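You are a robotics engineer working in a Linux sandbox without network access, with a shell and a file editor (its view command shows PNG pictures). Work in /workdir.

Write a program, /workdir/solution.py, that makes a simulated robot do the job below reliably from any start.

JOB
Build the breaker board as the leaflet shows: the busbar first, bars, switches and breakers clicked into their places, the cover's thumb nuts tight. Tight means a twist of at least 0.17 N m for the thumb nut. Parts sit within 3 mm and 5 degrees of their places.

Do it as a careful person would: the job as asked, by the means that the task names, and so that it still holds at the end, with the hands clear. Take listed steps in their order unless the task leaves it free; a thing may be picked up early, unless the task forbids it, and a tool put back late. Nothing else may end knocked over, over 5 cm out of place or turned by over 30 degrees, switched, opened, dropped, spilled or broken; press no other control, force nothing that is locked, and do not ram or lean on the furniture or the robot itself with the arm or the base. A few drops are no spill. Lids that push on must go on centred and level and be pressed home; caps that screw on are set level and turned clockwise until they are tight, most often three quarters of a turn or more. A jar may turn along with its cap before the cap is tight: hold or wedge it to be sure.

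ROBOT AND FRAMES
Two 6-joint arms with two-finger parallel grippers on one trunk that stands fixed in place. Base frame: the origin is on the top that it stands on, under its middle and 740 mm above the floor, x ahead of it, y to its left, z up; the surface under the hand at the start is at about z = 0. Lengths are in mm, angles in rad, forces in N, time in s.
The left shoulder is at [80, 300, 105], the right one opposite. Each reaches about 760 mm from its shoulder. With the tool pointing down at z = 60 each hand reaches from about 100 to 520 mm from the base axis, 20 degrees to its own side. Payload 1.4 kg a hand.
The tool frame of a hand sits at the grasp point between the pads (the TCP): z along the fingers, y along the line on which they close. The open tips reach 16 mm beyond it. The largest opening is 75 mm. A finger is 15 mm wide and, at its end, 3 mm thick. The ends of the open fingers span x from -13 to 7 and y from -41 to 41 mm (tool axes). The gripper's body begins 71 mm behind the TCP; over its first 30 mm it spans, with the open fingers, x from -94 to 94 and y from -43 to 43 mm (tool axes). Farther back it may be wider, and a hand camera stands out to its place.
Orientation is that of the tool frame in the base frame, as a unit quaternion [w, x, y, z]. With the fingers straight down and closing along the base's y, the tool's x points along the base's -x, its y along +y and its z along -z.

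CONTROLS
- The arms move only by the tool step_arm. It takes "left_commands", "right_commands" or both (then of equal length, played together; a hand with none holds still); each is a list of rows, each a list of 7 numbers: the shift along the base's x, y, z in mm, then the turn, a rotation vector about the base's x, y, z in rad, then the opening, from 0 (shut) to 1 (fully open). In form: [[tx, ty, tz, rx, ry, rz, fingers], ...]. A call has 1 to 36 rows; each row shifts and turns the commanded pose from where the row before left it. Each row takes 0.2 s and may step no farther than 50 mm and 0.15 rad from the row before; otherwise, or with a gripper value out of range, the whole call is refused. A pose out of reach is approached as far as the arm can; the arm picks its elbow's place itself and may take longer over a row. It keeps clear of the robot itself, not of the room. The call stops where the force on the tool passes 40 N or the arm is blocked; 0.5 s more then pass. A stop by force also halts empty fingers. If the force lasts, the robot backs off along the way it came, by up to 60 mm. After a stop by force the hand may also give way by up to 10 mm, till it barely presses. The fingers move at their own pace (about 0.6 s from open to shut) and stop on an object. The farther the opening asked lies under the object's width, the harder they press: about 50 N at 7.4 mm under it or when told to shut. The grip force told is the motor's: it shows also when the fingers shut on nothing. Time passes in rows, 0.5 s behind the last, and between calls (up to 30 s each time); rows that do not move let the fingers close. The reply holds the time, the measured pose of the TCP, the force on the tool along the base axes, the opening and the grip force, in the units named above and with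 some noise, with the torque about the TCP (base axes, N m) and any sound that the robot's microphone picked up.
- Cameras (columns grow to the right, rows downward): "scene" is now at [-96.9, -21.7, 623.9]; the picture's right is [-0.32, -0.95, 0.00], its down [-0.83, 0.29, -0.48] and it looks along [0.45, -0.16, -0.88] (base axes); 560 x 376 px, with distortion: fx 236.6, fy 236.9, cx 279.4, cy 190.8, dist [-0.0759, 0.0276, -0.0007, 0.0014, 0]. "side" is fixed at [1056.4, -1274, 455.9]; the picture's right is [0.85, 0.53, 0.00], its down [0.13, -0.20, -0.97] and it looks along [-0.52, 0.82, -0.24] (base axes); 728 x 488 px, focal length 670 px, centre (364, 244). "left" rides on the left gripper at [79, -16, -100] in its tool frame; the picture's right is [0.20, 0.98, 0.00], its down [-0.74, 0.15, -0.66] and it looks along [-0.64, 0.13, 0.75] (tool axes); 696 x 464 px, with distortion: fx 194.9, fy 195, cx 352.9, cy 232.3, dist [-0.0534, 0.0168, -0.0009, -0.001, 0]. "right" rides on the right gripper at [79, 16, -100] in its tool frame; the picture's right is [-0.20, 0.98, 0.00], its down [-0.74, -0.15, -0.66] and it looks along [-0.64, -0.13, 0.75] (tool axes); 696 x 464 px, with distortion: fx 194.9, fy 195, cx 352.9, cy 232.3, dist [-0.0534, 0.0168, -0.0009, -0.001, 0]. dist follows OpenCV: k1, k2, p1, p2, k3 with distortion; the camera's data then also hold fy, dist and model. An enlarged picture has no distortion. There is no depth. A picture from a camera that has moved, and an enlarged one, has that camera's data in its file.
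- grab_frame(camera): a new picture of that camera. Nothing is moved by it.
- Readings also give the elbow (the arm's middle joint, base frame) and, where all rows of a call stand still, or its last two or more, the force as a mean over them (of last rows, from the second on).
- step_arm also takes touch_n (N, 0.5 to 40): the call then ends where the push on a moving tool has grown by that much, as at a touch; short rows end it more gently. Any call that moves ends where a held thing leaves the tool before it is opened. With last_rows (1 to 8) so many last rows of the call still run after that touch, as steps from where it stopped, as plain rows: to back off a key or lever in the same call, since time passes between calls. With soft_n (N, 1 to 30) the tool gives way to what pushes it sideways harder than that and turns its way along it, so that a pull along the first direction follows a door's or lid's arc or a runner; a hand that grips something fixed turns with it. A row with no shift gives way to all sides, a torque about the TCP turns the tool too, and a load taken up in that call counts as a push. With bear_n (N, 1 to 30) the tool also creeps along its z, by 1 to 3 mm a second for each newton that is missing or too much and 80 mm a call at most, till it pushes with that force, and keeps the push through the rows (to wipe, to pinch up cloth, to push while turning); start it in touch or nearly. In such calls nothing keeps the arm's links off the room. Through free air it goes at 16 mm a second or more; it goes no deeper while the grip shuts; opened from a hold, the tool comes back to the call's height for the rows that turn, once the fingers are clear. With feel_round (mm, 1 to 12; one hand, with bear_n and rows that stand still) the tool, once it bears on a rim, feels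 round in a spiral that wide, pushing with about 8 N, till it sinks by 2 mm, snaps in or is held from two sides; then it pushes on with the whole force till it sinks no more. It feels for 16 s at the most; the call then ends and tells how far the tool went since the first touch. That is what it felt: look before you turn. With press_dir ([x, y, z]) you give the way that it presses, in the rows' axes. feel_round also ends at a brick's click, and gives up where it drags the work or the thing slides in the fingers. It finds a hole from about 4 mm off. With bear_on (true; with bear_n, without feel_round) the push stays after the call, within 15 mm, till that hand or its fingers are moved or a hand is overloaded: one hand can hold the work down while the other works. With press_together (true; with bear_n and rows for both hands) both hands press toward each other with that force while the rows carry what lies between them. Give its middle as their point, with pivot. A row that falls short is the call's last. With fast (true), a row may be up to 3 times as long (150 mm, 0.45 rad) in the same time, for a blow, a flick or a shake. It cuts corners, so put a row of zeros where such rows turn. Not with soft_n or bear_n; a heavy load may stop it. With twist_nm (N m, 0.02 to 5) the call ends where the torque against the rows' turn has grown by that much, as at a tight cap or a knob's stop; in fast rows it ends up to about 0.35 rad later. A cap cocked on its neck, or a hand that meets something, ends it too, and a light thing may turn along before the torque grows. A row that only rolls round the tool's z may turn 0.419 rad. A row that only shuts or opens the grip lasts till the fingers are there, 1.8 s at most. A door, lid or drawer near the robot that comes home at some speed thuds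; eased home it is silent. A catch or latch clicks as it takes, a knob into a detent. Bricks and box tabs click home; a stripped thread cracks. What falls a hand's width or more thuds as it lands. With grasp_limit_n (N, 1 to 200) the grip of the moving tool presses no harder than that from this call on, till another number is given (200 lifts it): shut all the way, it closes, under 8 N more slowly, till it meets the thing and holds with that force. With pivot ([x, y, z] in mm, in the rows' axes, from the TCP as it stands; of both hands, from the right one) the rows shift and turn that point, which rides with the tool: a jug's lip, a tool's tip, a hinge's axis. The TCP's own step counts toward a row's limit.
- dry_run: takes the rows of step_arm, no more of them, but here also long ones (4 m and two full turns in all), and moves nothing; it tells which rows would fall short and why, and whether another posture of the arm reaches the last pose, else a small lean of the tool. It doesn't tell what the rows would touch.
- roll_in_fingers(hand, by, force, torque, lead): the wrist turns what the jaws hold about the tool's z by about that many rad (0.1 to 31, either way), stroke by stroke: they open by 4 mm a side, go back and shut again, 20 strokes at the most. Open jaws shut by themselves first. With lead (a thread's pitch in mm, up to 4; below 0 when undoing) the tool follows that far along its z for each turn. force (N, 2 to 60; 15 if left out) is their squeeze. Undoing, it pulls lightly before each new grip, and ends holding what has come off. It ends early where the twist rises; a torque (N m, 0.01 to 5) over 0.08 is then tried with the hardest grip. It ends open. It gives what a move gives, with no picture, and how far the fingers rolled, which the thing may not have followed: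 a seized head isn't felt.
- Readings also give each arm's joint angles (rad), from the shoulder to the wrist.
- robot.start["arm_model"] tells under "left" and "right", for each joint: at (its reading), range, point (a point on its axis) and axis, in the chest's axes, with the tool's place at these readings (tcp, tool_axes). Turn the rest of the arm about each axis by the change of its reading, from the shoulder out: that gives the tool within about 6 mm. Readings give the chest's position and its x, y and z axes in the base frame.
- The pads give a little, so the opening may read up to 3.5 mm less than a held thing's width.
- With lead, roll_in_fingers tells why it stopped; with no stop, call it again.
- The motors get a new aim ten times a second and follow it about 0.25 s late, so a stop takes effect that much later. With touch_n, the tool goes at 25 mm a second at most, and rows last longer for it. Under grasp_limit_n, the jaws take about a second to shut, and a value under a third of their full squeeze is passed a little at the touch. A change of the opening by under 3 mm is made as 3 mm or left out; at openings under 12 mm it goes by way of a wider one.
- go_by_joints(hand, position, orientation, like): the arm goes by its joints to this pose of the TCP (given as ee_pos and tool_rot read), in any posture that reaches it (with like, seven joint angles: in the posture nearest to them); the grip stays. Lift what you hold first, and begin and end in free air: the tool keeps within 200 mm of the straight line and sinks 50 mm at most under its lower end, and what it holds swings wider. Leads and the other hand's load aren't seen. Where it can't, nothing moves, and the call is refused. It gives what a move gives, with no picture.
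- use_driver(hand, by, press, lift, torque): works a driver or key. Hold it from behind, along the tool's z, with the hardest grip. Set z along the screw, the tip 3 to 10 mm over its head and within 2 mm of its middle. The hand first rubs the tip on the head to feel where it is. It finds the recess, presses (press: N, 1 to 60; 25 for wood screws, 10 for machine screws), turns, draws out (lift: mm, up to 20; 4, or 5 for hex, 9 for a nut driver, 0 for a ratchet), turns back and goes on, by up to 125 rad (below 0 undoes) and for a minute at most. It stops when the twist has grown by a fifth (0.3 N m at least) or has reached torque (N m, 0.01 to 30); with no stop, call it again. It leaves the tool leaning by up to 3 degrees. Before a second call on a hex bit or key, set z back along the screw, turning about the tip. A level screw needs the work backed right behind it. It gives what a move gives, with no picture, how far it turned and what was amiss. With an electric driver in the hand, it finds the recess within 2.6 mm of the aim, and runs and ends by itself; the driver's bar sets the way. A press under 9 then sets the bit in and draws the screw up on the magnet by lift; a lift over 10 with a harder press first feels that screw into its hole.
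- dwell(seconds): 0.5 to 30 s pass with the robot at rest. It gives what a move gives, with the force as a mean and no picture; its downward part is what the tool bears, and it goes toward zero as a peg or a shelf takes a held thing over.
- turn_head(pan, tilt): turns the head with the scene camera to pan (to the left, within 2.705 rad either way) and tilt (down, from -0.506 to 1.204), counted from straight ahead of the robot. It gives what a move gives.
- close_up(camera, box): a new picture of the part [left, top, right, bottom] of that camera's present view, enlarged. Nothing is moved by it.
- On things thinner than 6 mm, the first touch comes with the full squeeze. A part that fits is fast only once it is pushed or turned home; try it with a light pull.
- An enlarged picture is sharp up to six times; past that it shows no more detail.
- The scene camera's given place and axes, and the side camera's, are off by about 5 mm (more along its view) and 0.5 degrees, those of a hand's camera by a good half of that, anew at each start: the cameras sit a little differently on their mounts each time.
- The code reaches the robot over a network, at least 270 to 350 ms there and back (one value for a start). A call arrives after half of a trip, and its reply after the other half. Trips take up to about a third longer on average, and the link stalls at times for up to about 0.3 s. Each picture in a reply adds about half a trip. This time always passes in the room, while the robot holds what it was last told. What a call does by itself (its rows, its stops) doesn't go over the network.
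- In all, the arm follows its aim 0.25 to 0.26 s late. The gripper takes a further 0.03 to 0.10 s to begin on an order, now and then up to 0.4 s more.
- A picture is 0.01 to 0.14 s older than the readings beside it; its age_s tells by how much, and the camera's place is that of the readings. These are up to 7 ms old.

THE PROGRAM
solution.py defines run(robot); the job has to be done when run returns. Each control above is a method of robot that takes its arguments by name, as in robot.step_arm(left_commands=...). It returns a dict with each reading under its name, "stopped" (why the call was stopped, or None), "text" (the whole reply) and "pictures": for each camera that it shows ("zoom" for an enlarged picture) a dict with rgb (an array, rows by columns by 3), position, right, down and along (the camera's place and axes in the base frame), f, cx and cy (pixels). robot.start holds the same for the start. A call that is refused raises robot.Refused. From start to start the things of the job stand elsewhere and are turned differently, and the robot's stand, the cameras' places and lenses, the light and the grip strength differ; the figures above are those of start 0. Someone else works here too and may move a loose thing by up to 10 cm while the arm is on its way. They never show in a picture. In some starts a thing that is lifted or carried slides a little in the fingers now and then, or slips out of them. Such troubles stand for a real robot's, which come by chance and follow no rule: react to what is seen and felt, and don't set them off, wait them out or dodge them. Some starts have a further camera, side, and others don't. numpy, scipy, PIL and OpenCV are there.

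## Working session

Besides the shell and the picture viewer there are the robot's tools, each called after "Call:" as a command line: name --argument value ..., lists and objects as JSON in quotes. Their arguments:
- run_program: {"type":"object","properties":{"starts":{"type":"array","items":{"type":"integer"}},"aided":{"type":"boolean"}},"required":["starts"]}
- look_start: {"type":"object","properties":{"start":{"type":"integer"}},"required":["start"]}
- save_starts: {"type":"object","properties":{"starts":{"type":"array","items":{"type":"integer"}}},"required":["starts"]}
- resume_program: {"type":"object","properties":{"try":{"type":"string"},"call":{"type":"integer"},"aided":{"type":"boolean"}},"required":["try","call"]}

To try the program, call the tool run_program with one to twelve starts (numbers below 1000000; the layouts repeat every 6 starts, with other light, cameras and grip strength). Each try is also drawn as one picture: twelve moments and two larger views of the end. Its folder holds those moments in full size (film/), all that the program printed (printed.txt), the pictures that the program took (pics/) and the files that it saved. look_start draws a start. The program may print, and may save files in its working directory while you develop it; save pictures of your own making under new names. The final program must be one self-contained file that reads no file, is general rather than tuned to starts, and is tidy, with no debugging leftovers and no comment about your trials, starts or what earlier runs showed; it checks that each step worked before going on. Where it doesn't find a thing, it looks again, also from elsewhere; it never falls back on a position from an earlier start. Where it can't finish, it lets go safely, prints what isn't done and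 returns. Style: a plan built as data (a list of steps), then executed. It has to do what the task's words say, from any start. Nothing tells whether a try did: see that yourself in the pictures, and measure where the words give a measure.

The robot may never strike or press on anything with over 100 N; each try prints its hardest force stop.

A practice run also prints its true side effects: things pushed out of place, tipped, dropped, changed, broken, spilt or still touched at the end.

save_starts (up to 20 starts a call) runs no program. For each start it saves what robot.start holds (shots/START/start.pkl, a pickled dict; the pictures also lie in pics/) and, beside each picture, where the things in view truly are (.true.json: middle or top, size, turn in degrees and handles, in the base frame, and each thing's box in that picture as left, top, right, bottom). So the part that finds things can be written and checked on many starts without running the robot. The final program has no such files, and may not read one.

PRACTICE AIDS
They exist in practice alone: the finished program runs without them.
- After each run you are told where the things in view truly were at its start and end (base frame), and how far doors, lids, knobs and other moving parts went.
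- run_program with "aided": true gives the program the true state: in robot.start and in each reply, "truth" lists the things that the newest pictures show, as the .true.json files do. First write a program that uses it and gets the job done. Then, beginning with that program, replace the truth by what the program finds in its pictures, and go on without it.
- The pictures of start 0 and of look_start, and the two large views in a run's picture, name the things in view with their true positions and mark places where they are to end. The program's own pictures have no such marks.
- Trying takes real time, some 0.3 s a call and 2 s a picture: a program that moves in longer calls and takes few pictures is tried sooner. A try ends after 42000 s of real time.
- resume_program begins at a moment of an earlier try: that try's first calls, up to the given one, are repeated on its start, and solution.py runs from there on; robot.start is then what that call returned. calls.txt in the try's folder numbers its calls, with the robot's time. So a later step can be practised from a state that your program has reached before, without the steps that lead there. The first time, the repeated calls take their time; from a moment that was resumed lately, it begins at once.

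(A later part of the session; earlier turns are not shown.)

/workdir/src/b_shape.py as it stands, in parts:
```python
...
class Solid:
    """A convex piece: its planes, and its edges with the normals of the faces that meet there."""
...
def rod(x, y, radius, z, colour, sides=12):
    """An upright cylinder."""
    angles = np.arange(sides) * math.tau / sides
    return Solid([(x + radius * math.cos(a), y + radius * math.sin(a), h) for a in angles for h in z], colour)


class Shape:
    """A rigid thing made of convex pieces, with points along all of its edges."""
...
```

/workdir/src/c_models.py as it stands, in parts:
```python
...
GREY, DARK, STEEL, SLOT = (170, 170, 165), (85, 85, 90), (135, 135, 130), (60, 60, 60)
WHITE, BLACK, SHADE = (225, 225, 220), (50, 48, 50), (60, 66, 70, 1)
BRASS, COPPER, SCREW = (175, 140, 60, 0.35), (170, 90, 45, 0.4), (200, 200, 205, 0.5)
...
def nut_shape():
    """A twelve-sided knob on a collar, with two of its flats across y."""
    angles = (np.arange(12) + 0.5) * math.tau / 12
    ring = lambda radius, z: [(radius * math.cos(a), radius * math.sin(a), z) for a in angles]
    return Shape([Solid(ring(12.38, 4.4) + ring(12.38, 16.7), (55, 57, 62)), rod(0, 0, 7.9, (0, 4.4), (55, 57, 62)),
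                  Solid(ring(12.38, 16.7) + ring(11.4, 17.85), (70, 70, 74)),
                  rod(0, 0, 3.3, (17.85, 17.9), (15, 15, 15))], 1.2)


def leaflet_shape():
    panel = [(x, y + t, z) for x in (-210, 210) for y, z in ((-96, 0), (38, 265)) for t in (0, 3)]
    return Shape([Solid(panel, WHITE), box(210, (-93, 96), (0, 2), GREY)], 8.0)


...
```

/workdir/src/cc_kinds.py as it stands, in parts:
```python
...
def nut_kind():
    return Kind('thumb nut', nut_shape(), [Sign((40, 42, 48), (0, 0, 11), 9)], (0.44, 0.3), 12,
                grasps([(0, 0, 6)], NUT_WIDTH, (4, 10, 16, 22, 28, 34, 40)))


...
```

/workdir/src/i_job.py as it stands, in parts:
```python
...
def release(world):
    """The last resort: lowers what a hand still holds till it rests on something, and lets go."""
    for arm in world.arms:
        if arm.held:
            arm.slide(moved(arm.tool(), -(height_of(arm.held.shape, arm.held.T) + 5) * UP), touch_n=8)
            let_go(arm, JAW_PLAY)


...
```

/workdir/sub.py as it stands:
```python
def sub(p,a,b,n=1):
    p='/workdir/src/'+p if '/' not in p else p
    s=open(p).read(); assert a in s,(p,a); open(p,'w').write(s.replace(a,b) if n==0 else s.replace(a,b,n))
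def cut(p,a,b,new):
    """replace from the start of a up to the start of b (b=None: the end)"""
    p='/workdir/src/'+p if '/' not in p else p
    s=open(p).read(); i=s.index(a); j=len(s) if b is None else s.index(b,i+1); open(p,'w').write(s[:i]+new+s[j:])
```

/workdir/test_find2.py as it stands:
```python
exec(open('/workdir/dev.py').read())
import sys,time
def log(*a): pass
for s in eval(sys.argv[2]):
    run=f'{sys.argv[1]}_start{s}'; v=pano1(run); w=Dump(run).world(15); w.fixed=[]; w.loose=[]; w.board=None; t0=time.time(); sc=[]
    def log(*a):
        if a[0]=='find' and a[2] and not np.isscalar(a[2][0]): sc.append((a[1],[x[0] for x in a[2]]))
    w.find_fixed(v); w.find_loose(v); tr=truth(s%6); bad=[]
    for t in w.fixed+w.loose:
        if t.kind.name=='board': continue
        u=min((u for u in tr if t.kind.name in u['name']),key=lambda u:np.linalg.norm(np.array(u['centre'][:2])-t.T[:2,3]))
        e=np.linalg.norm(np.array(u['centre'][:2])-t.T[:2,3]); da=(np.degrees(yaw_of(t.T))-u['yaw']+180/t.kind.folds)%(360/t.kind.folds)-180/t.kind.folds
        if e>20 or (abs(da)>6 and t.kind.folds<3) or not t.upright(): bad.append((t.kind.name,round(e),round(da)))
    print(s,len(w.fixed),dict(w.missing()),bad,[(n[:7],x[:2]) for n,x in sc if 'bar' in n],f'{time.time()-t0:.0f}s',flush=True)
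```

```bash
cd /workdir && python3 - <<'E'
from sub import *
cut('c_models.py',"    return Shape([Solid(ring(12.38, 4.4)","def leaflet_shape",'''    knob = Solid(ring(12.38, 4.4) + ring(12.38, 16.7) + ring(11.4, 17.85), MATT)
    return Shape([knob, rod(0, 0, 7.9, (0, 4.4), MATT), rod(0, 0, 3.3, (17.85, 17.9), (15, 15, 15))], 1.2)


''')
sub('c_models.py',"WHITE, BLACK, SHADE = (225, 225, 220), (50, 48, 50), (60, 66, 70, 1)","WHITE, BLACK, SHADE, MATT = (225, 225, 220), (50, 48, 50), (60, 66, 70, 1), (42, 43, 47, 1)")
E
./mk; sed -i "s/if 'bar' in n\]/if sys.argv[3] in n]/; s/x\[:2\]) for n,x/x[:3]) for n,x/" test_find2.py; python3 test_find2.py 040 "range(60,66)" nut > o1.txt & python3 test_find2.py 040 "range(66,72)" nut > o2.txt; wait; cat o1.txt o2.txt | cut -c1-200
```

```text
60 2 {} [] [('thumb n', [0.87, 0.82, 0.36]), ('thumb n', [0.82, 0.36, 0.25])] 30s
61 2 {} [] [('thumb n', [0.89, 0.89, 0.44]), ('thumb n', [0.89, 0.44, 0.43])] 31s
62 2 {} [] [('thumb n', [0.89, 0.88, 0.23]), ('thumb n', [0.88, 0.23, 0.11])] 27s
63 2 {} [] [('thumb n', [0.88, 0.83, 0.47]), ('thumb n', [0.83, 0.47, 0.41])] 28s
64 2 {} [] [('thumb n', [0.89, 0.8, 0.42]), ('thumb n', [0.8, 0.42, 0.34])] 32s
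65 2 {} [] [('thumb n', [0.91, 0.9, 0.29]), ('thumb n', [0.9, 0.29, 0.28])] 34s
66 2 {} [] [('thumb n', [0.9, 0.9, 0.32]), ('thumb n', [0.9, 0.32, 0.27])] 29s
67 2 {} [] [('thumb n', [0.85, 0.84, 0.36]), ('thumb n', [0.84, 0.36, 0.31])] 32s
68 2 {} [] [('thumb n', [0.88, 0.88, 0.28]), ('thumb n', [0.88, 0.28, 0.27])] 28s
69 2 {} [] [('thumb n', [0.88, 0.85, 0.38]), ('thumb n', [0.85, 0.38, 0.24])] 28s
70 2 {} [] [('thumb n', [0.9, 0.79, 0.36]), ('thumb n', [0.79, 0.36, 0.25])] 33s
71 2 {} [] [('thumb n', [0.9, 0.87, 0.36]), ('thumb n', [0.87, 0.36, 0.28])] 34s
```

```bash
cd /workdir && sed -i 's/(0.44, 0.3), 12/(0.52, 0.38), 12/' src/cc_kinds.py && ./mk
```

```text
(no output)
```

Call:
run_program --starts '[72,73,74,75,76,77,78,79,80,81,82,83]' --aided true

```text
start 72: the program ran to its end; ended at 4145 s after 2645 calls; force stops 0; side effects: none; picture: runs/041_start72/film.png
truly, at the start (base frame, mm): comb busbar middle [437.0, -408.0, 10.0], turned -21.0 degrees; breaker board cover middle [661.0, -305.0, 41.0], turned -43.0 degrees; blue neutral bar middle [491.0, -336.0, 10.0], turned -57.0 degrees; green earth bar middle [594.0, -419.0, 10.0], turned -34.0 degrees; black main switch middle [326.0, 147.0, 37.0], turned -11.0 degrees; orange safety switch middle [213.0, -238.0, 37.0], turned -66.0 degrees; red breaker middle [219.0, -54.0, 37.0], turned -54.0 degrees; yellow breaker middle [360.0, 1.0, 37.0], turned -58.0 degrees; yellow breaker middle [123.0, 44.0, 37.0], turned -71.0 degrees; blue breaker middle [126.0, -107.0, 37.0], turned -72.0 degrees; blue breaker middle [220.0, 194.0, 37.0], turned -43.0 degrees; green breaker middle [335.0, 50.0, 37.0], turned -49.0 degrees; thumb nut middle [300.0, -280.0, 9.0],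 turned -62.0 degrees; thumb nut middle [367.0, -284.0, 9.0], turned -48.0 degrees; torch middle [297.0, 410.0, 22.0], turned -25.0 degrees; leaflet middle [639.0, 34.0, 133.0], turned -44.0 degrees
truly, at the end (base frame, mm): comb busbar middle [385.0, -182.0, 14.0], turned -45.0 degrees; breaker board cover middle [410.0, -155.0, 55.0], turned -45.0 degrees; blue neutral bar middle [421.0, -76.0, 28.0], turned -45.0 degrees; green earth bar middle [489.0, -144.0, 28.0], turned -45.0 degrees; black main switch middle [359.0, -105.0, 62.0], turned -45.0 degrees; orange safety switch middle [385.0, -130.0, 62.0], turned -46.0 degrees; red breaker middle [404.0, -149.0, 62.0], turned -45.0 degrees; yellow breaker middle [416.0, -162.0, 62.0], turned -45.0 degrees; yellow breaker middle [429.0, -175.0, 62.0], turned -45.0 degrees; blue breaker middle [442.0, -187.0, 62.0], turned -45.0 degrees; blue breaker middle [455.0, -200.0, 62.0], turned -45.0 degrees; green breaker middle [467.0, -213.0, 62.0], turned -45.0 degrees; thumb nut middle [294.0, -127.0, 86.0], turned -35.0 degrees; thumb nut middle [526.0, -184.0, 86.0], turned -136.0 degrees; torch middle [297.0, 410.0, 22.0], turned -25.0 degrees; leaflet middle [639.0, 34.0, 133.0], turned -44.0 degrees
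[422] TROUBLE the black main switch does not go in
[636] TROUBLE the black main switch does not go in
[875] TROUBLE the black main switch does not go in
[1128] TROUBLE the black main switch does not go in
[1343] TROUBLE the black main switch does not go in
[1593] TROUBLE the black main switch does not go in
[1633] TROUBLE a part has slipped out of the fingers
why None
calls 2645 pics 931 sim 4145s real 5566s cpu 603s built 14

start 73: the program ran to its end; ended at 2802 s after 1991 calls; force stops 0; side effects: none; picture: runs/041_start73/film.png
truly, at the start (base frame, mm): comb busbar middle [339.0, -476.0, 10.0], turned -59.0 degrees; breaker board cover middle [636.0, -340.0, 41.0], turned -42.0 degrees; blue neutral bar middle [468.0, -399.0, 10.0], turned -45.0 degrees; green earth bar middle [534.0, -513.0, 10.0], turned -39.0 degrees; black main switch middle [251.0, 72.0, 37.0], turned -30.0 degrees; orange safety switch middle [128.0, -158.0, 37.0], turned -37.0 degrees; red breaker middle [36.0, -86.0, 37.0], turned -53.0 degrees; yellow breaker middle [200.0, -57.0, 37.0], turned -27.0 degrees; yellow breaker middle [59.0, 113.0, 37.0], turned -73.0 degrees; blue breaker middle [240.0, -100.0, 37.0], turned -28.0 degrees; blue breaker middle [111.0, -2.0, 37.0], turned -29.0 degrees; green breaker middle [184.0, 124.0, 37.0], turned -67.0 degrees; thumb nut middle [266.0, -270.0, 9.0], turned -37.0 degrees; thumb nut middle [320.0, -323.0, 9.0], turned -39.0 degrees; torch middle [262.0, 375.0, 22.0], turned -25.0 degrees; leaflet middle [648.0, -26.0, 133.0], turned -46.0 degrees
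truly, at the end (base frame, mm): comb busbar middle [347.0, -215.0, 19.0], turned -45.0 degrees; breaker board cover middle [636.0, -340.0, 41.0], turned -42.0 degrees; blue neutral bar middle [386.0, -112.0, 28.0], turned -45.0 degrees; green earth bar middle [454.0, -180.0, 28.0], turned -45.0 degrees; black main switch middle [318.0, 5.0, 37.0], turned 136.0 degrees; orange safety switch middle [128.0, -158.0, 37.0], turned -37.0 degrees; red breaker middle [36.0, -86.0, 37.0], turned -53.0 degrees; yellow breaker middle [200.0, -57.0, 37.0], turned -27.0 degrees; yellow breaker middle [59.0, 113.0, 37.0], turned -73.0 degrees; blue breaker middle [240.0, -100.0, 37.0], turned -28.0 degrees; blue breaker middle [111.0, -2.0, 37.0], turned -29.0 degrees; green breaker middle [184.0, 124.0, 37.0], turned -67.0 degrees; thumb nut middle [266.0, -270.0, 9.0], turned -37.0 degrees; thumb nut middle [320.0, -323.0, 9.0], turned -39.0 degrees; torch middle [262.0, 375.0, 22.0], turned -25.0 degrees; leaflet middle [648.0, -26.0, 133.0], turned -46.0 degrees
[65] TROUBLE the busbar does not sit in its place
[424] TROUBLE the black main switch does not go in
[687] TROUBLE the black main switch does not go in
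[726] TROUBLE a part has slipped out of the fingers
[955] TROUBLE the black main switch does not go in
[1220] TROUBLE the black main switch does not go in
[1469] TROUBLE the black main switch does not go in
[1714] TROUBLE the black main switch does not go in
[1968] TROUBLE the black main switch does not go in
why the black main switch does not go in
calls 1991 pics 713 sim 2802s real 4145s cpu 492s built 3

start 74: the program ran to its end; ended at 2045 s after 1157 calls; force stops 0; side effects: none; picture: runs/041_start74/film.png
truly, at the start (base frame, mm): comb busbar middle [376.0, -443.0, 10.0], turned -40.0 degrees; breaker board cover middle [665.0, -325.0, 41.0], turned -51.0 degrees; blue neutral bar middle [430.0, -337.0, 10.0], turned -37.0 degrees; green earth bar middle [556.0, -447.0, 10.0], turned -52.0 degrees; black main switch middle [261.0, 43.0, 37.0], turned -41.0 degrees; orange safety switch middle [213.0, -216.0, 37.0], turned -62.0 degrees; red breaker middle [110.0, 21.0, 37.0], turned -65.0 degrees; yellow breaker middle [375.0, 37.0, 37.0], turned -46.0 degrees; yellow breaker middle [58.0, 90.0, 37.0], turned -66.0 degrees; blue breaker middle [153.0, -20.0, 37.0], turned -31.0 degrees; blue breaker middle [278.0, 195.0, 37.0], turned -63.0 degrees; green breaker middle [354.0, 105.0, 37.0], turned -45.0 degrees; thumb nut middle [288.0, -248.0, 9.0], turned -64.0 degrees; thumb nut middle [353.0, -311.0, 9.0], turned -60.0 degrees; torch middle [297.0, 410.0, 22.0], turned -25.0 degrees; leaflet middle [638.0, 48.0, 133.0], turned -46.0 degrees
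truly, at the end (base frame, mm): comb busbar middle [385.0, -182.0, 14.0], turned -45.0 degrees; breaker board cover middle [411.0, -155.0, 55.0], turned -45.0 degrees; blue neutral bar middle [421.0, -76.0, 28.0], turned -45.0 degrees; green earth bar middle [489.0, -144.0, 28.0], turned -45.0 degrees; black main switch middle [359.0, -105.0, 62.0], turned -45.0 degrees; orange safety switch middle [385.0, -130.0, 62.0], turned -45.0 degrees; red breaker middle [404.0, -149.0, 62.0], turned -45.0 degrees; yellow breaker middle [416.0, -162.0, 62.0], turned -45.0 degrees; yellow breaker middle [429.0, -175.0, 62.0], turned -45.0 degrees; blue breaker middle [442.0, -187.0, 62.0], turned -45.0 degrees; blue breaker middle [455.0, -200.0, 62.0], turned -45.0 degrees; green breaker middle [467.0, -213.0, 62.0], turned -45.0 degrees; thumb nut middle [294.0, -127.0, 86.0], turned -65.0 degrees; thumb nut middle [526.0, -184.0, 86.0], turned -129.0 degrees; torch middle [297.0, 410.0, 22.0], turned -25.0 degrees; leaflet middle [638.0, 48.0, 133.0], turned -46.0 degrees
why None
calls 1157 pics 399 sim 2045s real 2862s cpu 190s built 14

start 75: the program ran to its end; ended at 2114 s after 1142 calls; force stops 0; side effects: none; picture: runs/041_start75/film.png
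truly, at the start (base frame, mm): comb busbar middle [418.0, -408.0, 10.0], turned -59.0 degrees; breaker board cover middle [700.0, -302.0, 41.0], turned -52.0 degrees; blue neutral bar middle [506.0, -327.0, 10.0], turned -72.0 degrees; green earth bar middle [575.0, -491.0, 10.0], turned -14.0 degrees; black main switch middle [353.0, 155.0, 37.0], turned -73.0 degrees; orange safety switch middle [176.0, -94.0, 37.0], turned -67.0 degrees; red breaker middle [133.0, 23.0, 37.0], turned -64.0 degrees; yellow breaker middle [402.0, 74.0, 37.0], turned -40.0 degrees; yellow breaker middle [84.0, -78.0, 37.0], turned -41.0 degrees; blue breaker middle [240.0, 24.0, 37.0], turned -28.0 degrees; blue breaker middle [120.0, 130.0, 37.0], turned -67.0 degrees; green breaker middle [202.0, 101.0, 37.0], turned -59.0 degrees; thumb nut middle [259.0, -195.0, 9.0], turned -23.0 degrees; thumb nut middle [280.0, -247.0, 9.0], turned -27.0 degrees; torch middle [297.0, 410.0, 22.0], turned -25.0 degrees; leaflet middle [656.0, 61.0, 133.0], turned -46.0 degrees
truly, at the end (base frame, mm): comb busbar middle [384.0, -181.0, 14.0], turned -45.0 degrees; breaker board cover middle [410.0, -154.0, 55.0], turned -45.0 degrees; blue neutral bar middle [421.0, -76.0, 28.0], turned -45.0 degrees; green earth bar middle [489.0, -144.0, 28.0], turned -45.0 degrees; black main switch middle [359.0, -105.0, 62.0], turned -45.0 degrees; orange safety switch middle [385.0, -130.0, 62.0], turned -45.0 degrees; red breaker middle [404.0, -149.0, 62.0], turned -45.0 degrees; yellow breaker middle [429.0, -175.0, 62.0], turned -45.0 degrees; yellow breaker middle [416.0, -162.0, 62.0], turned -45.0 degrees; blue breaker middle [442.0, -187.0, 62.0], turned -45.0 degrees; blue breaker middle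 [455.0, -200.0, 62.0], turned -45.0 degrees; green breaker middle [467.0, -213.0, 62.0], turned -45.0 degrees; thumb nut middle [526.0, -184.0, 86.0], turned -160.0 degrees; thumb nut middle [294.0, -127.0, 86.0], turned -41.0 degrees; torch middle [297.0, 410.0, 22.0], turned -25.0 degrees; leaflet middle [656.0, 61.0, 133.0], turned -46.0 degrees
why None
calls 1142 pics 388 sim 2114s real 2899s cpu 193s built 14

start 76: the program ran to its end; ended at 1894 s after 1125 calls; force stops 0; side effects: none; picture: runs/041_start76/film.png
truly, at the start (base frame, mm): comb busbar middle [410.0, -455.0, 10.0], turned -76.0 degrees; breaker board cover middle [675.0, -326.0, 41.0], turned -45.0 degrees; blue neutral bar middle [496.0, -322.0, 10.0], turned -52.0 degrees; green earth bar middle [567.0, -396.0, 10.0], turned -73.0 degrees; black main switch middle [302.0, 95.0, 37.0], turned -63.0 degrees; orange safety switch middle [176.0, -131.0, 37.0], turned -34.0 degrees; red breaker middle [117.0, 18.0, 37.0], turned -65.0 degrees; yellow breaker middle [347.0, 23.0, 37.0], turned -73.0 degrees; yellow breaker middle [67.0, 110.0, 37.0], turned -11.0 degrees; blue breaker middle [97.0, -111.0, 37.0], turned -46.0 degrees; blue breaker middle [166.0, -4.0, 37.0], turned -43.0 degrees; green breaker middle [213.0, 140.0, 37.0], turned -41.0 degrees; thumb nut middle [275.0, -78.0, 9.0], turned -57.0 degrees; thumb nut middle [297.0, -233.0, 9.0], turned -47.0 degrees; torch middle [297.0, 410.0, 22.0], turned -25.0 degrees; leaflet middle [700.0, -44.0, 133.0], turned -47.0 degrees
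truly, at the end (base frame, mm): comb busbar middle [384.0, -182.0, 14.0], turned -45.0 degrees; breaker board cover middle [411.0, -155.0, 55.0], turned -45.0 degrees; blue neutral bar middle [421.0, -76.0, 28.0], turned -45.0 degrees; green earth bar middle [489.0, -144.0, 28.0], turned -45.0 degrees; black main switch middle [359.0, -105.0, 62.0], turned -45.0 degrees; orange safety switch middle [385.0, -130.0, 62.0], turned -45.0 degrees; red breaker middle [404.0, -149.0, 62.0], turned -45.0 degrees; yellow breaker middle [416.0, -162.0, 62.0], turned -45.0 degrees; yellow breaker middle [429.0, -175.0, 62.0], turned -45.0 degrees; blue breaker middle [455.0, -200.0, 62.0], turned -45.0 degrees; blue breaker middle [442.0, -187.0, 62.0], turned -45.0 degrees; green breaker middle [467.0, -213.0, 62.0], turned -45.0 degrees; thumb nut middle [526.0, -184.0, 86.0], turned -72.0 degrees; thumb nut middle [294.0, -127.0, 86.0], turned -7.0 degrees; torch middle [297.0, 410.0, 22.0], turned -25.0 degrees
why None
calls 1125 pics 393 sim 1894s real 2731s cpu 199s built 14

start 77: the program ran to its end; ended at 2262 s after 1205 calls; force stops 0; side effects: none; picture: runs/041_start77/film.png
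truly, at the start (base frame, mm): comb busbar middle [472.0, -414.0, 10.0], turned -22.0 degrees; breaker board cover middle [673.0, -363.0, 41.0], turned -47.0 degrees; blue neutral bar middle [502.0, -354.0, 10.0], turned -45.0 degrees; green earth bar middle [596.0, -449.0, 10.0], turned -49.0 degrees; black main switch middle [388.0, 103.0, 37.0], turned -14.0 degrees; orange safety switch middle [193.0, -221.0, 37.0], turned -75.0 degrees; red breaker middle [133.0, 12.0, 37.0], turned -58.0 degrees; yellow breaker middle [257.0, -43.0, 37.0], turned -45.0 degrees; yellow breaker middle [49.0, 95.0, 37.0], turned -30.0 degrees; blue breaker middle [189.0, -6.0, 37.0], turned -47.0 degrees; blue breaker middle [135.0, 103.0, 37.0], turned -60.0 degrees; green breaker middle [243.0, 146.0, 37.0], turned -74.0 degrees; thumb nut middle [302.0, -237.0, 9.0], turned -45.0 degrees; thumb nut middle [323.0, -296.0, 9.0], turned -54.0 degrees; torch middle [297.0, 410.0, 22.0], turned -25.0 degrees; leaflet middle [739.0, -100.0, 133.0], turned -49.0 degrees
truly, at the end (base frame, mm): comb busbar middle [385.0, -182.0, 14.0], turned -45.0 degrees; breaker board cover middle [411.0, -155.0, 55.0], turned -45.0 degrees; blue neutral bar middle [421.0, -76.0, 28.0], turned -45.0 degrees; green earth bar middle [489.0, -144.0, 28.0], turned -44.0 degrees; black main switch middle [359.0, -105.0, 62.0], turned -45.0 degrees; orange safety switch middle [385.0, -130.0, 62.0], turned -45.0 degrees; red breaker middle [404.0, -149.0, 62.0], turned -45.0 degrees; yellow breaker middle [416.0, -162.0, 62.0], turned -45.0 degrees; yellow breaker middle [429.0, -175.0, 62.0], turned -45.0 degrees; blue breaker middle [442.0, -187.0, 62.0], turned -45.0 degrees; blue breaker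 middle [455.0, -200.0, 62.0], turned -45.0 degrees; green breaker middle [467.0, -213.0, 62.0], turned -45.0 degrees; thumb nut middle [526.0, -184.0, 86.0], turned -100.0 degrees; thumb nut middle [294.0, -127.0, 86.0], turned -46.0 degrees; torch middle [297.0, 410.0, 22.0], turned -25.0 degrees
[125] TROUBLE the hand does not reach there
[142] TROUBLE the hand does not reach there
[175] TROUBLE the green earth bar does not sit well in the fingers
why None
calls 1205 pics 403 sim 2262s real 3253s cpu 304s built 14

start 78: the program ran to its end; ended at 2016 s after 1115 calls; force stops 0; side effects: none; picture: runs/041_start78/film.png
truly, at the start (base frame, mm): comb busbar middle [437.0, -408.0, 10.0], turned -21.0 degrees; breaker board cover middle [661.0, -305.0, 41.0], turned -43.0 degrees; blue neutral bar middle [491.0, -336.0, 10.0], turned -57.0 degrees; green earth bar middle [594.0, -419.0, 10.0], turned -34.0 degrees; black main switch middle [326.0, 147.0, 37.0], turned -11.0 degrees; orange safety switch middle [213.0, -238.0, 37.0], turned -66.0 degrees; red breaker middle [219.0, -54.0, 37.0], turned -54.0 degrees; yellow breaker middle [360.0, 1.0, 37.0], turned -58.0 degrees; yellow breaker middle [123.0, 44.0, 37.0], turned -71.0 degrees; blue breaker middle [126.0, -107.0, 37.0], turned -72.0 degrees; blue breaker middle [220.0, 194.0, 37.0], turned -43.0 degrees; green breaker middle [335.0, 50.0, 37.0], turned -49.0 degrees; thumb nut middle [300.0, -280.0, 9.0], turned -62.0 degrees; thumb nut middle [367.0, -284.0, 9.0], turned -48.0 degrees; torch middle [297.0, 410.0, 22.0], turned -25.0 degrees; leaflet middle [639.0, 34.0, 133.0], turned -44.0 degrees
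truly, at the end (base frame, mm): comb busbar middle [385.0, -182.0, 14.0], turned -45.0 degrees; breaker board cover middle [411.0, -155.0, 55.0], turned -45.0 degrees; blue neutral bar middle [421.0, -76.0, 28.0], turned -45.0 degrees; green earth bar middle [489.0, -144.0, 28.0], turned -45.0 degrees; black main switch middle [359.0, -105.0, 62.0], turned -45.0 degrees; orange safety switch middle [385.0, -130.0, 62.0], turned -45.0 degrees; red breaker middle [404.0, -149.0, 62.0], turned -45.0 degrees; yellow breaker middle [416.0, -162.0, 62.0], turned -45.0 degrees; yellow breaker middle [429.0, -175.0, 62.0], turned -45.0 degrees; blue breaker middle [442.0, -187.0, 62.0], turned -45.0 degrees; blue breaker middle [455.0, -200.0, 62.0], turned -45.0 degrees; green breaker middle [467.0, -213.0, 62.0], turned -45.0 degrees; thumb nut middle [294.0, -127.0, 86.0], turned -32.0 degrees; thumb nut middle [526.0, -184.0, 86.0], turned -132.0 degrees; torch middle [297.0, 410.0, 22.0], turned -25.0 degrees; leaflet middle [639.0, 34.0, 133.0], turned -44.0 degrees
[507] TROUBLE a part has slipped out of the fingers
[617] TROUBLE the blue breaker cannot be grasped
why None
calls 1115 pics 405 sim 2016s real 2895s cpu 265s built 14

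start 79: the program ran to its end; ended at 1763 s after 958 calls; force stops 0; side effects: none; picture: runs/041_start79/film.png
truly, at the start (base frame, mm): comb busbar middle [339.0, -476.0, 10.0], turned -59.0 degrees; breaker board cover middle [636.0, -340.0, 41.0], turned -42.0 degrees; blue neutral bar middle [468.0, -399.0, 10.0], turned -45.0 degrees; green earth bar middle [534.0, -513.0, 10.0], turned -39.0 degrees; black main switch middle [251.0, 72.0, 37.0], turned -30.0 degrees; orange safety switch middle [128.0, -158.0, 37.0], turned -37.0 degrees; red breaker middle [36.0, -86.0, 37.0], turned -53.0 degrees; yellow breaker middle [200.0, -57.0, 37.0], turned -27.0 degrees; yellow breaker middle [59.0, 113.0, 37.0], turned -73.0 degrees; blue breaker middle [240.0, -100.0, 37.0], turned -28.0 degrees; blue breaker middle [111.0, -2.0, 37.0], turned -29.0 degrees; green breaker middle [184.0, 124.0, 37.0], turned -67.0 degrees; thumb nut middle [266.0, -270.0, 9.0], turned -37.0 degrees; thumb nut middle [320.0, -323.0, 9.0], turned -39.0 degrees; torch middle [262.0, 375.0, 22.0], turned -25.0 degrees; leaflet middle [648.0, -26.0, 133.0], turned -46.0 degrees
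truly, at the end (base frame, mm): comb busbar middle [348.0, -217.0, 14.0], turned -45.0 degrees; breaker board cover middle [375.0, -190.0, 55.0], turned -45.0 degrees; blue neutral bar middle [386.0, -112.0, 28.0], turned -45.0 degrees; green earth bar middle [454.0, -180.0, 28.0], turned -45.0 degrees; black main switch middle [324.0, -140.0, 62.0], turned -45.0 degrees; orange safety switch middle [349.0, -165.0, 62.0], turned -45.0 degrees; red breaker middle [368.0, -185.0, 62.0], turned -45.0 degrees; yellow breaker middle [381.0, -197.0, 62.0], turned -45.0 degrees; yellow breaker middle [394.0, -210.0, 62.0], turned -45.0 degrees; blue breaker middle [419.0, -235.0, 62.0], turned -45.0 degrees; blue breaker middle [407.0, -223.0, 62.0], turned -45.0 degrees; green breaker middle [432.0, -248.0, 62.0], turned -45.0 degrees; thumb nut middle [491.0, -219.0, 86.0], turned -165.0 degrees; thumb nut middle [259.0, -163.0, 86.0], turned -135.0 degrees; torch middle [262.0, 375.0, 22.0], turned -25.0 degrees; leaflet middle [648.0, -26.0, 133.0], turned -46.0 degrees
why None
calls 958 pics 328 sim 1763s real 2595s cpu 174s built 14

start 80: the program ran to its end; ended at 3434 s after 2329 calls; force stops 0; side effects: sb main0 is still touched; picture: runs/041_start80/film.png
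truly, at the start (base frame, mm): comb busbar middle [376.0, -443.0, 10.0], turned -40.0 degrees; breaker board cover middle [665.0, -325.0, 41.0], turned -51.0 degrees; blue neutral bar middle [430.0, -337.0, 10.0], turned -37.0 degrees; green earth bar middle [556.0, -447.0, 10.0], turned -52.0 degrees; black main switch middle [261.0, 43.0, 37.0], turned -41.0 degrees; orange safety switch middle [213.0, -216.0, 37.0], turned -62.0 degrees; red breaker middle [110.0, 21.0, 37.0], turned -65.0 degrees; yellow breaker middle [375.0, 37.0, 37.0], turned -46.0 degrees; yellow breaker middle [58.0, 90.0, 37.0], turned -66.0 degrees; blue breaker middle [153.0, -20.0, 37.0], turned -31.0 degrees; blue breaker middle [278.0, 195.0, 37.0], turned -63.0 degrees; green breaker middle [354.0, 105.0, 37.0], turned -45.0 degrees; thumb nut middle [288.0, -248.0, 9.0], turned -64.0 degrees; thumb nut middle [353.0, -311.0, 9.0], turned -60.0 degrees; torch middle [297.0, 410.0, 22.0], turned -25.0 degrees; leaflet middle [638.0, 48.0, 133.0], turned -46.0 degrees
truly, at the end (base frame, mm): comb busbar middle [381.0, -179.0, 19.0], turned -45.0 degrees; breaker board cover middle [665.0, -325.0, 41.0], turned -51.0 degrees; blue neutral bar middle [421.0, -76.0, 28.0], turned -45.0 degrees; green earth bar middle [489.0, -144.0, 28.0], turned -45.0 degrees; black main switch middle [362.0, -102.0, 72.0], turned -46.0 degrees; orange safety switch middle [213.0, -216.0, 37.0], turned -62.0 degrees; red breaker middle [110.0, 21.0, 37.0], turned -65.0 degrees; yellow breaker middle [375.0, 37.0, 37.0], turned -46.0 degrees; yellow breaker middle [58.0, 90.0, 37.0], turned -66.0 degrees; blue breaker middle [153.0, -20.0, 37.0], turned -31.0 degrees; blue breaker middle [278.0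, 195.0, 37.0], turned -63.0 degrees; green breaker middle [354.0, 105.0, 37.0], turned -45.0 degrees; thumb nut middle [288.0, -248.0, 9.0], turned -64.0 degrees; thumb nut middle [353.0, -311.0, 9.0], turned -60.0 degrees; torch middle [297.0, 410.0, 22.0], turned -25.0 degrees; leaflet middle [638.0, 48.0, 133.0], turned -46.0 degrees
[116] TROUBLE the busbar does not sit in its place
[207] TROUBLE the blue neutral bar cannot be grasped
[221] TROUBLE the blue neutral bar cannot be grasped
[232] TROUBLE the blue neutral bar cannot be grasped
[570] TROUBLE the black main switch does not go in
[802] TROUBLE the black main switch does not go in
[1027] TROUBLE the black main switch does not go in
[1275] TROUBLE the black main switch does not go in
[1531] TROUBLE the black main switch does not go in
[1797] TROUBLE the black main switch does not go in
[2050] TROUBLE the black main switch does not go in
[2329] TROUBLE the black main switch does not go in
calls 2329 pics 811 sim 3434s real 5083s cpu 642s built 3

start 81: the program ran to its end; ended at 639 s after 404 calls; force stops 0; side effects: none; picture: runs/041_start81/film.png
truly, at the start (base frame, mm): comb busbar middle [418.0, -408.0, 10.0], turned -59.0 degrees; breaker board cover middle [700.0, -302.0, 41.0], turned -52.0 degrees; blue neutral bar middle [506.0, -327.0, 10.0], turned -72.0 degrees; green earth bar middle [575.0, -491.0, 10.0], turned -14.0 degrees; black main switch middle [353.0, 155.0, 37.0], turned -73.0 degrees; orange safety switch middle [176.0, -94.0, 37.0], turned -67.0 degrees; red breaker middle [133.0, 23.0, 37.0], turned -64.0 degrees; yellow breaker middle [402.0, 74.0, 37.0], turned -40.0 degrees; yellow breaker middle [84.0, -78.0, 37.0], turned -41.0 degrees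; blue breaker middle [240.0, 24.0, 37.0], turned -28.0 degrees; blue breaker middle [120.0, 130.0, 37.0], turned -67.0 degrees; green breaker middle [202.0, 101.0, 37.0], turned -59.0 degrees; thumb nut middle [259.0, -195.0, 9.0], turned -23.0 degrees; thumb nut middle [280.0, -247.0, 9.0], turned -27.0 degrees; torch middle [297.0, 410.0, 22.0], turned -25.0 degrees; leaflet middle [656.0, 61.0, 133.0], turned -46.0 degrees
truly, at the end (base frame, mm): comb busbar middle [385.0, -181.0, 14.0], turned -45.0 degrees; breaker board cover middle [402.0, -440.0, 41.0], turned 6.0 degrees; blue neutral bar middle [421.0, -76.0, 28.0], turned -45.0 degrees; green earth bar middle [561.0, -483.0, 10.0], turned -31.0 degrees; black main switch middle [353.0, 155.0, 37.0], turned -73.0 degrees; orange safety switch middle [176.0, -94.0, 37.0], turned -67.0 degrees; red breaker middle [133.0, 23.0, 37.0], turned -64.0 degrees; yellow breaker middle [402.0, 74.0, 37.0], turned -40.0 degrees; yellow breaker middle [84.0, -78.0, 37.0], turned -41.0 degrees; blue breaker middle [240.0, 24.0, 37.0], turned -28.0 degrees; blue breaker middle [120.0, 130.0, 37.0], turned -67.0 degrees; green breaker middle [202.0, 101.0, 37.0], turned -59.0 degrees; thumb nut middle [259.0, -195.0, 9.0], turned -23.0 degrees; thumb nut middle [280.0, -247.0, 9.0], turned -27.0 degrees; torch middle [297.0, 410.0, 22.0], turned -25.0 degrees; leaflet middle [656.0, 61.0, 133.0], turned -46.0 degrees
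[170] TROUBLE the green earth bar is not where it was
[206] TROUBLE no green earth bar is in sight
[239] TROUBLE no green earth bar is in sight
[272] TROUBLE no green earth bar is in sight
[305] TROUBLE no green earth bar is in sight
[338] TROUBLE no green earth bar is in sight
[371] TROUBLE no green earth bar is in sight
[404] TROUBLE no green earth bar is in sight
why no green earth bar is in sight
calls 404 pics 290 sim 635s real 1302s cpu 297s built 2

start 82: the program ran to its end; ended at 1019 s after 611 calls; force stops 0; side effects: none; picture: runs/041_start82/film.png
truly, at the start (base frame, mm): comb busbar middle [410.0, -455.0, 10.0], turned -76.0 degrees; breaker board cover middle [675.0, -326.0, 41.0], turned -45.0 degrees; blue neutral bar middle [496.0, -322.0, 10.0], turned -52.0 degrees; green earth bar middle [567.0, -396.0, 10.0], turned -73.0 degrees; black main switch middle [302.0, 95.0, 37.0], turned -63.0 degrees; orange safety switch middle [176.0, -131.0, 37.0], turned -34.0 degrees; red breaker middle [117.0, 18.0, 37.0], turned -65.0 degrees; yellow breaker middle [347.0, 23.0, 37.0], turned -73.0 degrees; yellow breaker middle [67.0, 110.0, 37.0], turned -11.0 degrees; blue breaker middle [97.0, -111.0, 37.0], turned -46.0 degrees; blue breaker middle [166.0, -4.0, 37.0], turned -43.0 degrees; green breaker middle [213.0, 140.0, 37.0], turned -41.0 degrees; thumb nut middle [275.0, -78.0, 9.0], turned -57.0 degrees; thumb nut middle [297.0, -233.0, 9.0], turned -47.0 degrees; torch middle [297.0, 410.0, 22.0], turned -25.0 degrees; leaflet middle [700.0, -44.0, 133.0], turned -47.0 degrees
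truly, at the end (base frame, mm): comb busbar middle [345.0, -319.0, 10.0], turned -4.0 degrees; breaker board cover middle [675.0, -326.0, 41.0], turned -45.0 degrees; blue neutral bar middle [496.0, -322.0, 10.0], turned -52.0 degrees; green earth bar middle [567.0, -396.0, 10.0], turned -73.0 degrees; black main switch middle [302.0, 95.0, 37.0], turned -63.0 degrees; orange safety switch middle [176.0, -131.0, 37.0], turned -34.0 degrees; red breaker middle [117.0, 18.0, 37.0], turned -65.0 degrees; yellow breaker middle [347.0, 23.0, 37.0], turned -73.0 degrees; yellow breaker middle [67.0, 110.0, 37.0], turned -11.0 degrees; blue breaker middle [97.0, -111.0, 37.0], turned -46.0 degrees; blue breaker middle [166.0, -4.0, 37.0], turned -43.0 degrees; green breaker middle [213.0, 140.0, 37.0], turned -41.0 degrees; thumb nut middle [275.0, -78.0, 9.0], turned -57.0 degrees; thumb nut middle [297.0, -233.0, 9.0], turned -47.0 degrees; torch middle [297.0, 410.0, 22.0], turned -25.0 degrees
[45] TROUBLE the board is not seen from the hand
[93] TROUBLE the board is not seen from the hand
[183] TROUBLE the board is not seen from the hand
[272] TROUBLE the board is not seen from the hand
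[374] TROUBLE the board is not seen from the hand
[439] TROUBLE the board is not seen from the hand
[503] TROUBLE the board is not seen from the hand
[596] TROUBLE the board is not seen from the hand
why the board is not seen from the hand
calls 611 pics 382 sim 1019s real 1828s cpu 314s built 0

start 83: the program ran to its end; ended at 1023 s after 605 calls; force stops 0; side effects: sb yellow4 is still touched; picture: runs/041_start83/film.png
truly, at the start (base frame, mm): comb busbar middle [472.0, -414.0, 10.0], turned -22.0 degrees; breaker board cover middle [673.0, -363.0, 41.0], turned -47.0 degrees; blue neutral bar middle [502.0, -354.0, 10.0], turned -45.0 degrees; green earth bar middle [596.0, -449.0, 10.0], turned -49.0 degrees; black main switch middle [388.0, 103.0, 37.0], turned -14.0 degrees; orange safety switch middle [193.0, -221.0, 37.0], turned -75.0 degrees; red breaker middle [133.0, 12.0, 37.0], turned -58.0 degrees; yellow breaker middle [257.0, -43.0, 37.0], turned -45.0 degrees; yellow breaker middle [49.0, 95.0, 37.0], turned -30.0 degrees; blue breaker middle [189.0, -6.0, 37.0], turned -47.0 degrees; blue breaker middle [135.0, 103.0, 37.0], turned -60.0 degrees; green breaker middle [243.0, 146.0, 37.0], turned -74.0 degrees; thumb nut middle [302.0, -237.0, 9.0], turned -45.0 degrees; thumb nut middle [323.0, -296.0, 9.0], turned -54.0 degrees; torch middle [297.0, 410.0, 22.0], turned -25.0 degrees; leaflet middle [739.0, -100.0, 133.0], turned -49.0 degrees
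truly, at the end (base frame, mm): comb busbar middle [384.0, -182.0, 14.0], turned -45.0 degrees; breaker board cover middle [673.0, -363.0, 41.0], turned -47.0 degrees; blue neutral bar middle [421.0, -76.0, 28.0], turned -45.0 degrees; green earth bar middle [489.0, -144.0, 28.0], turned -45.0 degrees; black main switch middle [359.0, -105.0, 62.0], turned -45.0 degrees; orange safety switch middle [385.0, -130.0, 62.0], turned -45.0 degrees; red breaker middle [404.0, -149.0, 62.0], turned -45.0 degrees; yellow breaker middle [416.0, -162.0, 62.0], turned -45.0 degrees; yellow breaker middle [105.0, -109.0, 139.0], turned 63.0 degrees; blue breaker middle [189.0, -6.0, 37.0], turned -47.0 degrees; blue breaker middle [287.0, 70.0, 37.0], turned -103.0 degrees; green breaker middle [243.0, 146.0, 37.0], turned -74.0 degrees; thumb nut middle [302.0, -237.0, 9.0], turned -45.0 degrees; thumb nut middle [323.0, -296.0, 9.0], turned -54.0 degrees; torch middle [297.0, 410.0, 22.0], turned -25.0 degrees
[126] TROUBLE the hand does not reach there
[143] TROUBLE the hand does not reach there
[504] TROUBLE a part has slipped out of the fingers
[597] TROUBLE there is no free way
[598] TROUBLE there is no free way
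[599] TROUBLE there is no free way
[600] TROUBLE there is no free way
[601] TROUBLE there is no free way
[602] TROUBLE there is no free way
[603] TROUBLE there is no free way
[604] TROUBLE there is no free way
[605] TROUBLE there is no free way
calls 605 pics 249 sim 1023s real 1726s cpu 243s built 7
```

```bash
cd /workdir && ls && wc -l src/*
```

```text
__pycache__
bench.py
board.pkl
board2.pkl
board3.pkl
cal.pkl
dev.py
dump.py
exp
found12.pkl
found13.pkl
found14.pkl
found15.pkl
found16.pkl
found17.pkl
fr.npy
fr.py
fr2.py
kin_test.py
lg
mk
models_dev.py
mont.py
o1.txt
o2.txt
orbit.pkl
pics
runs
shots
show.py
solution.py
src
src_bak1
src_bak2
src_bak3
src_bak4
src_old
start0
stats.py
sub.py
t.py
t2.py
t3.py
test_find.py
test_find2.py
test_plan.py
  134 src/a_geom.py
  148 src/b_shape.py
  110 src/c_models.py
  122 src/cc_kinds.py
  252 src/d_view.py
  119 src/dd_find.py
  278 src/e_arm.py
  221 src/f_world.py
  233 src/g_plan.py
  299 src/h_hand.py
  158 src/i_job.py
 2074 total
```

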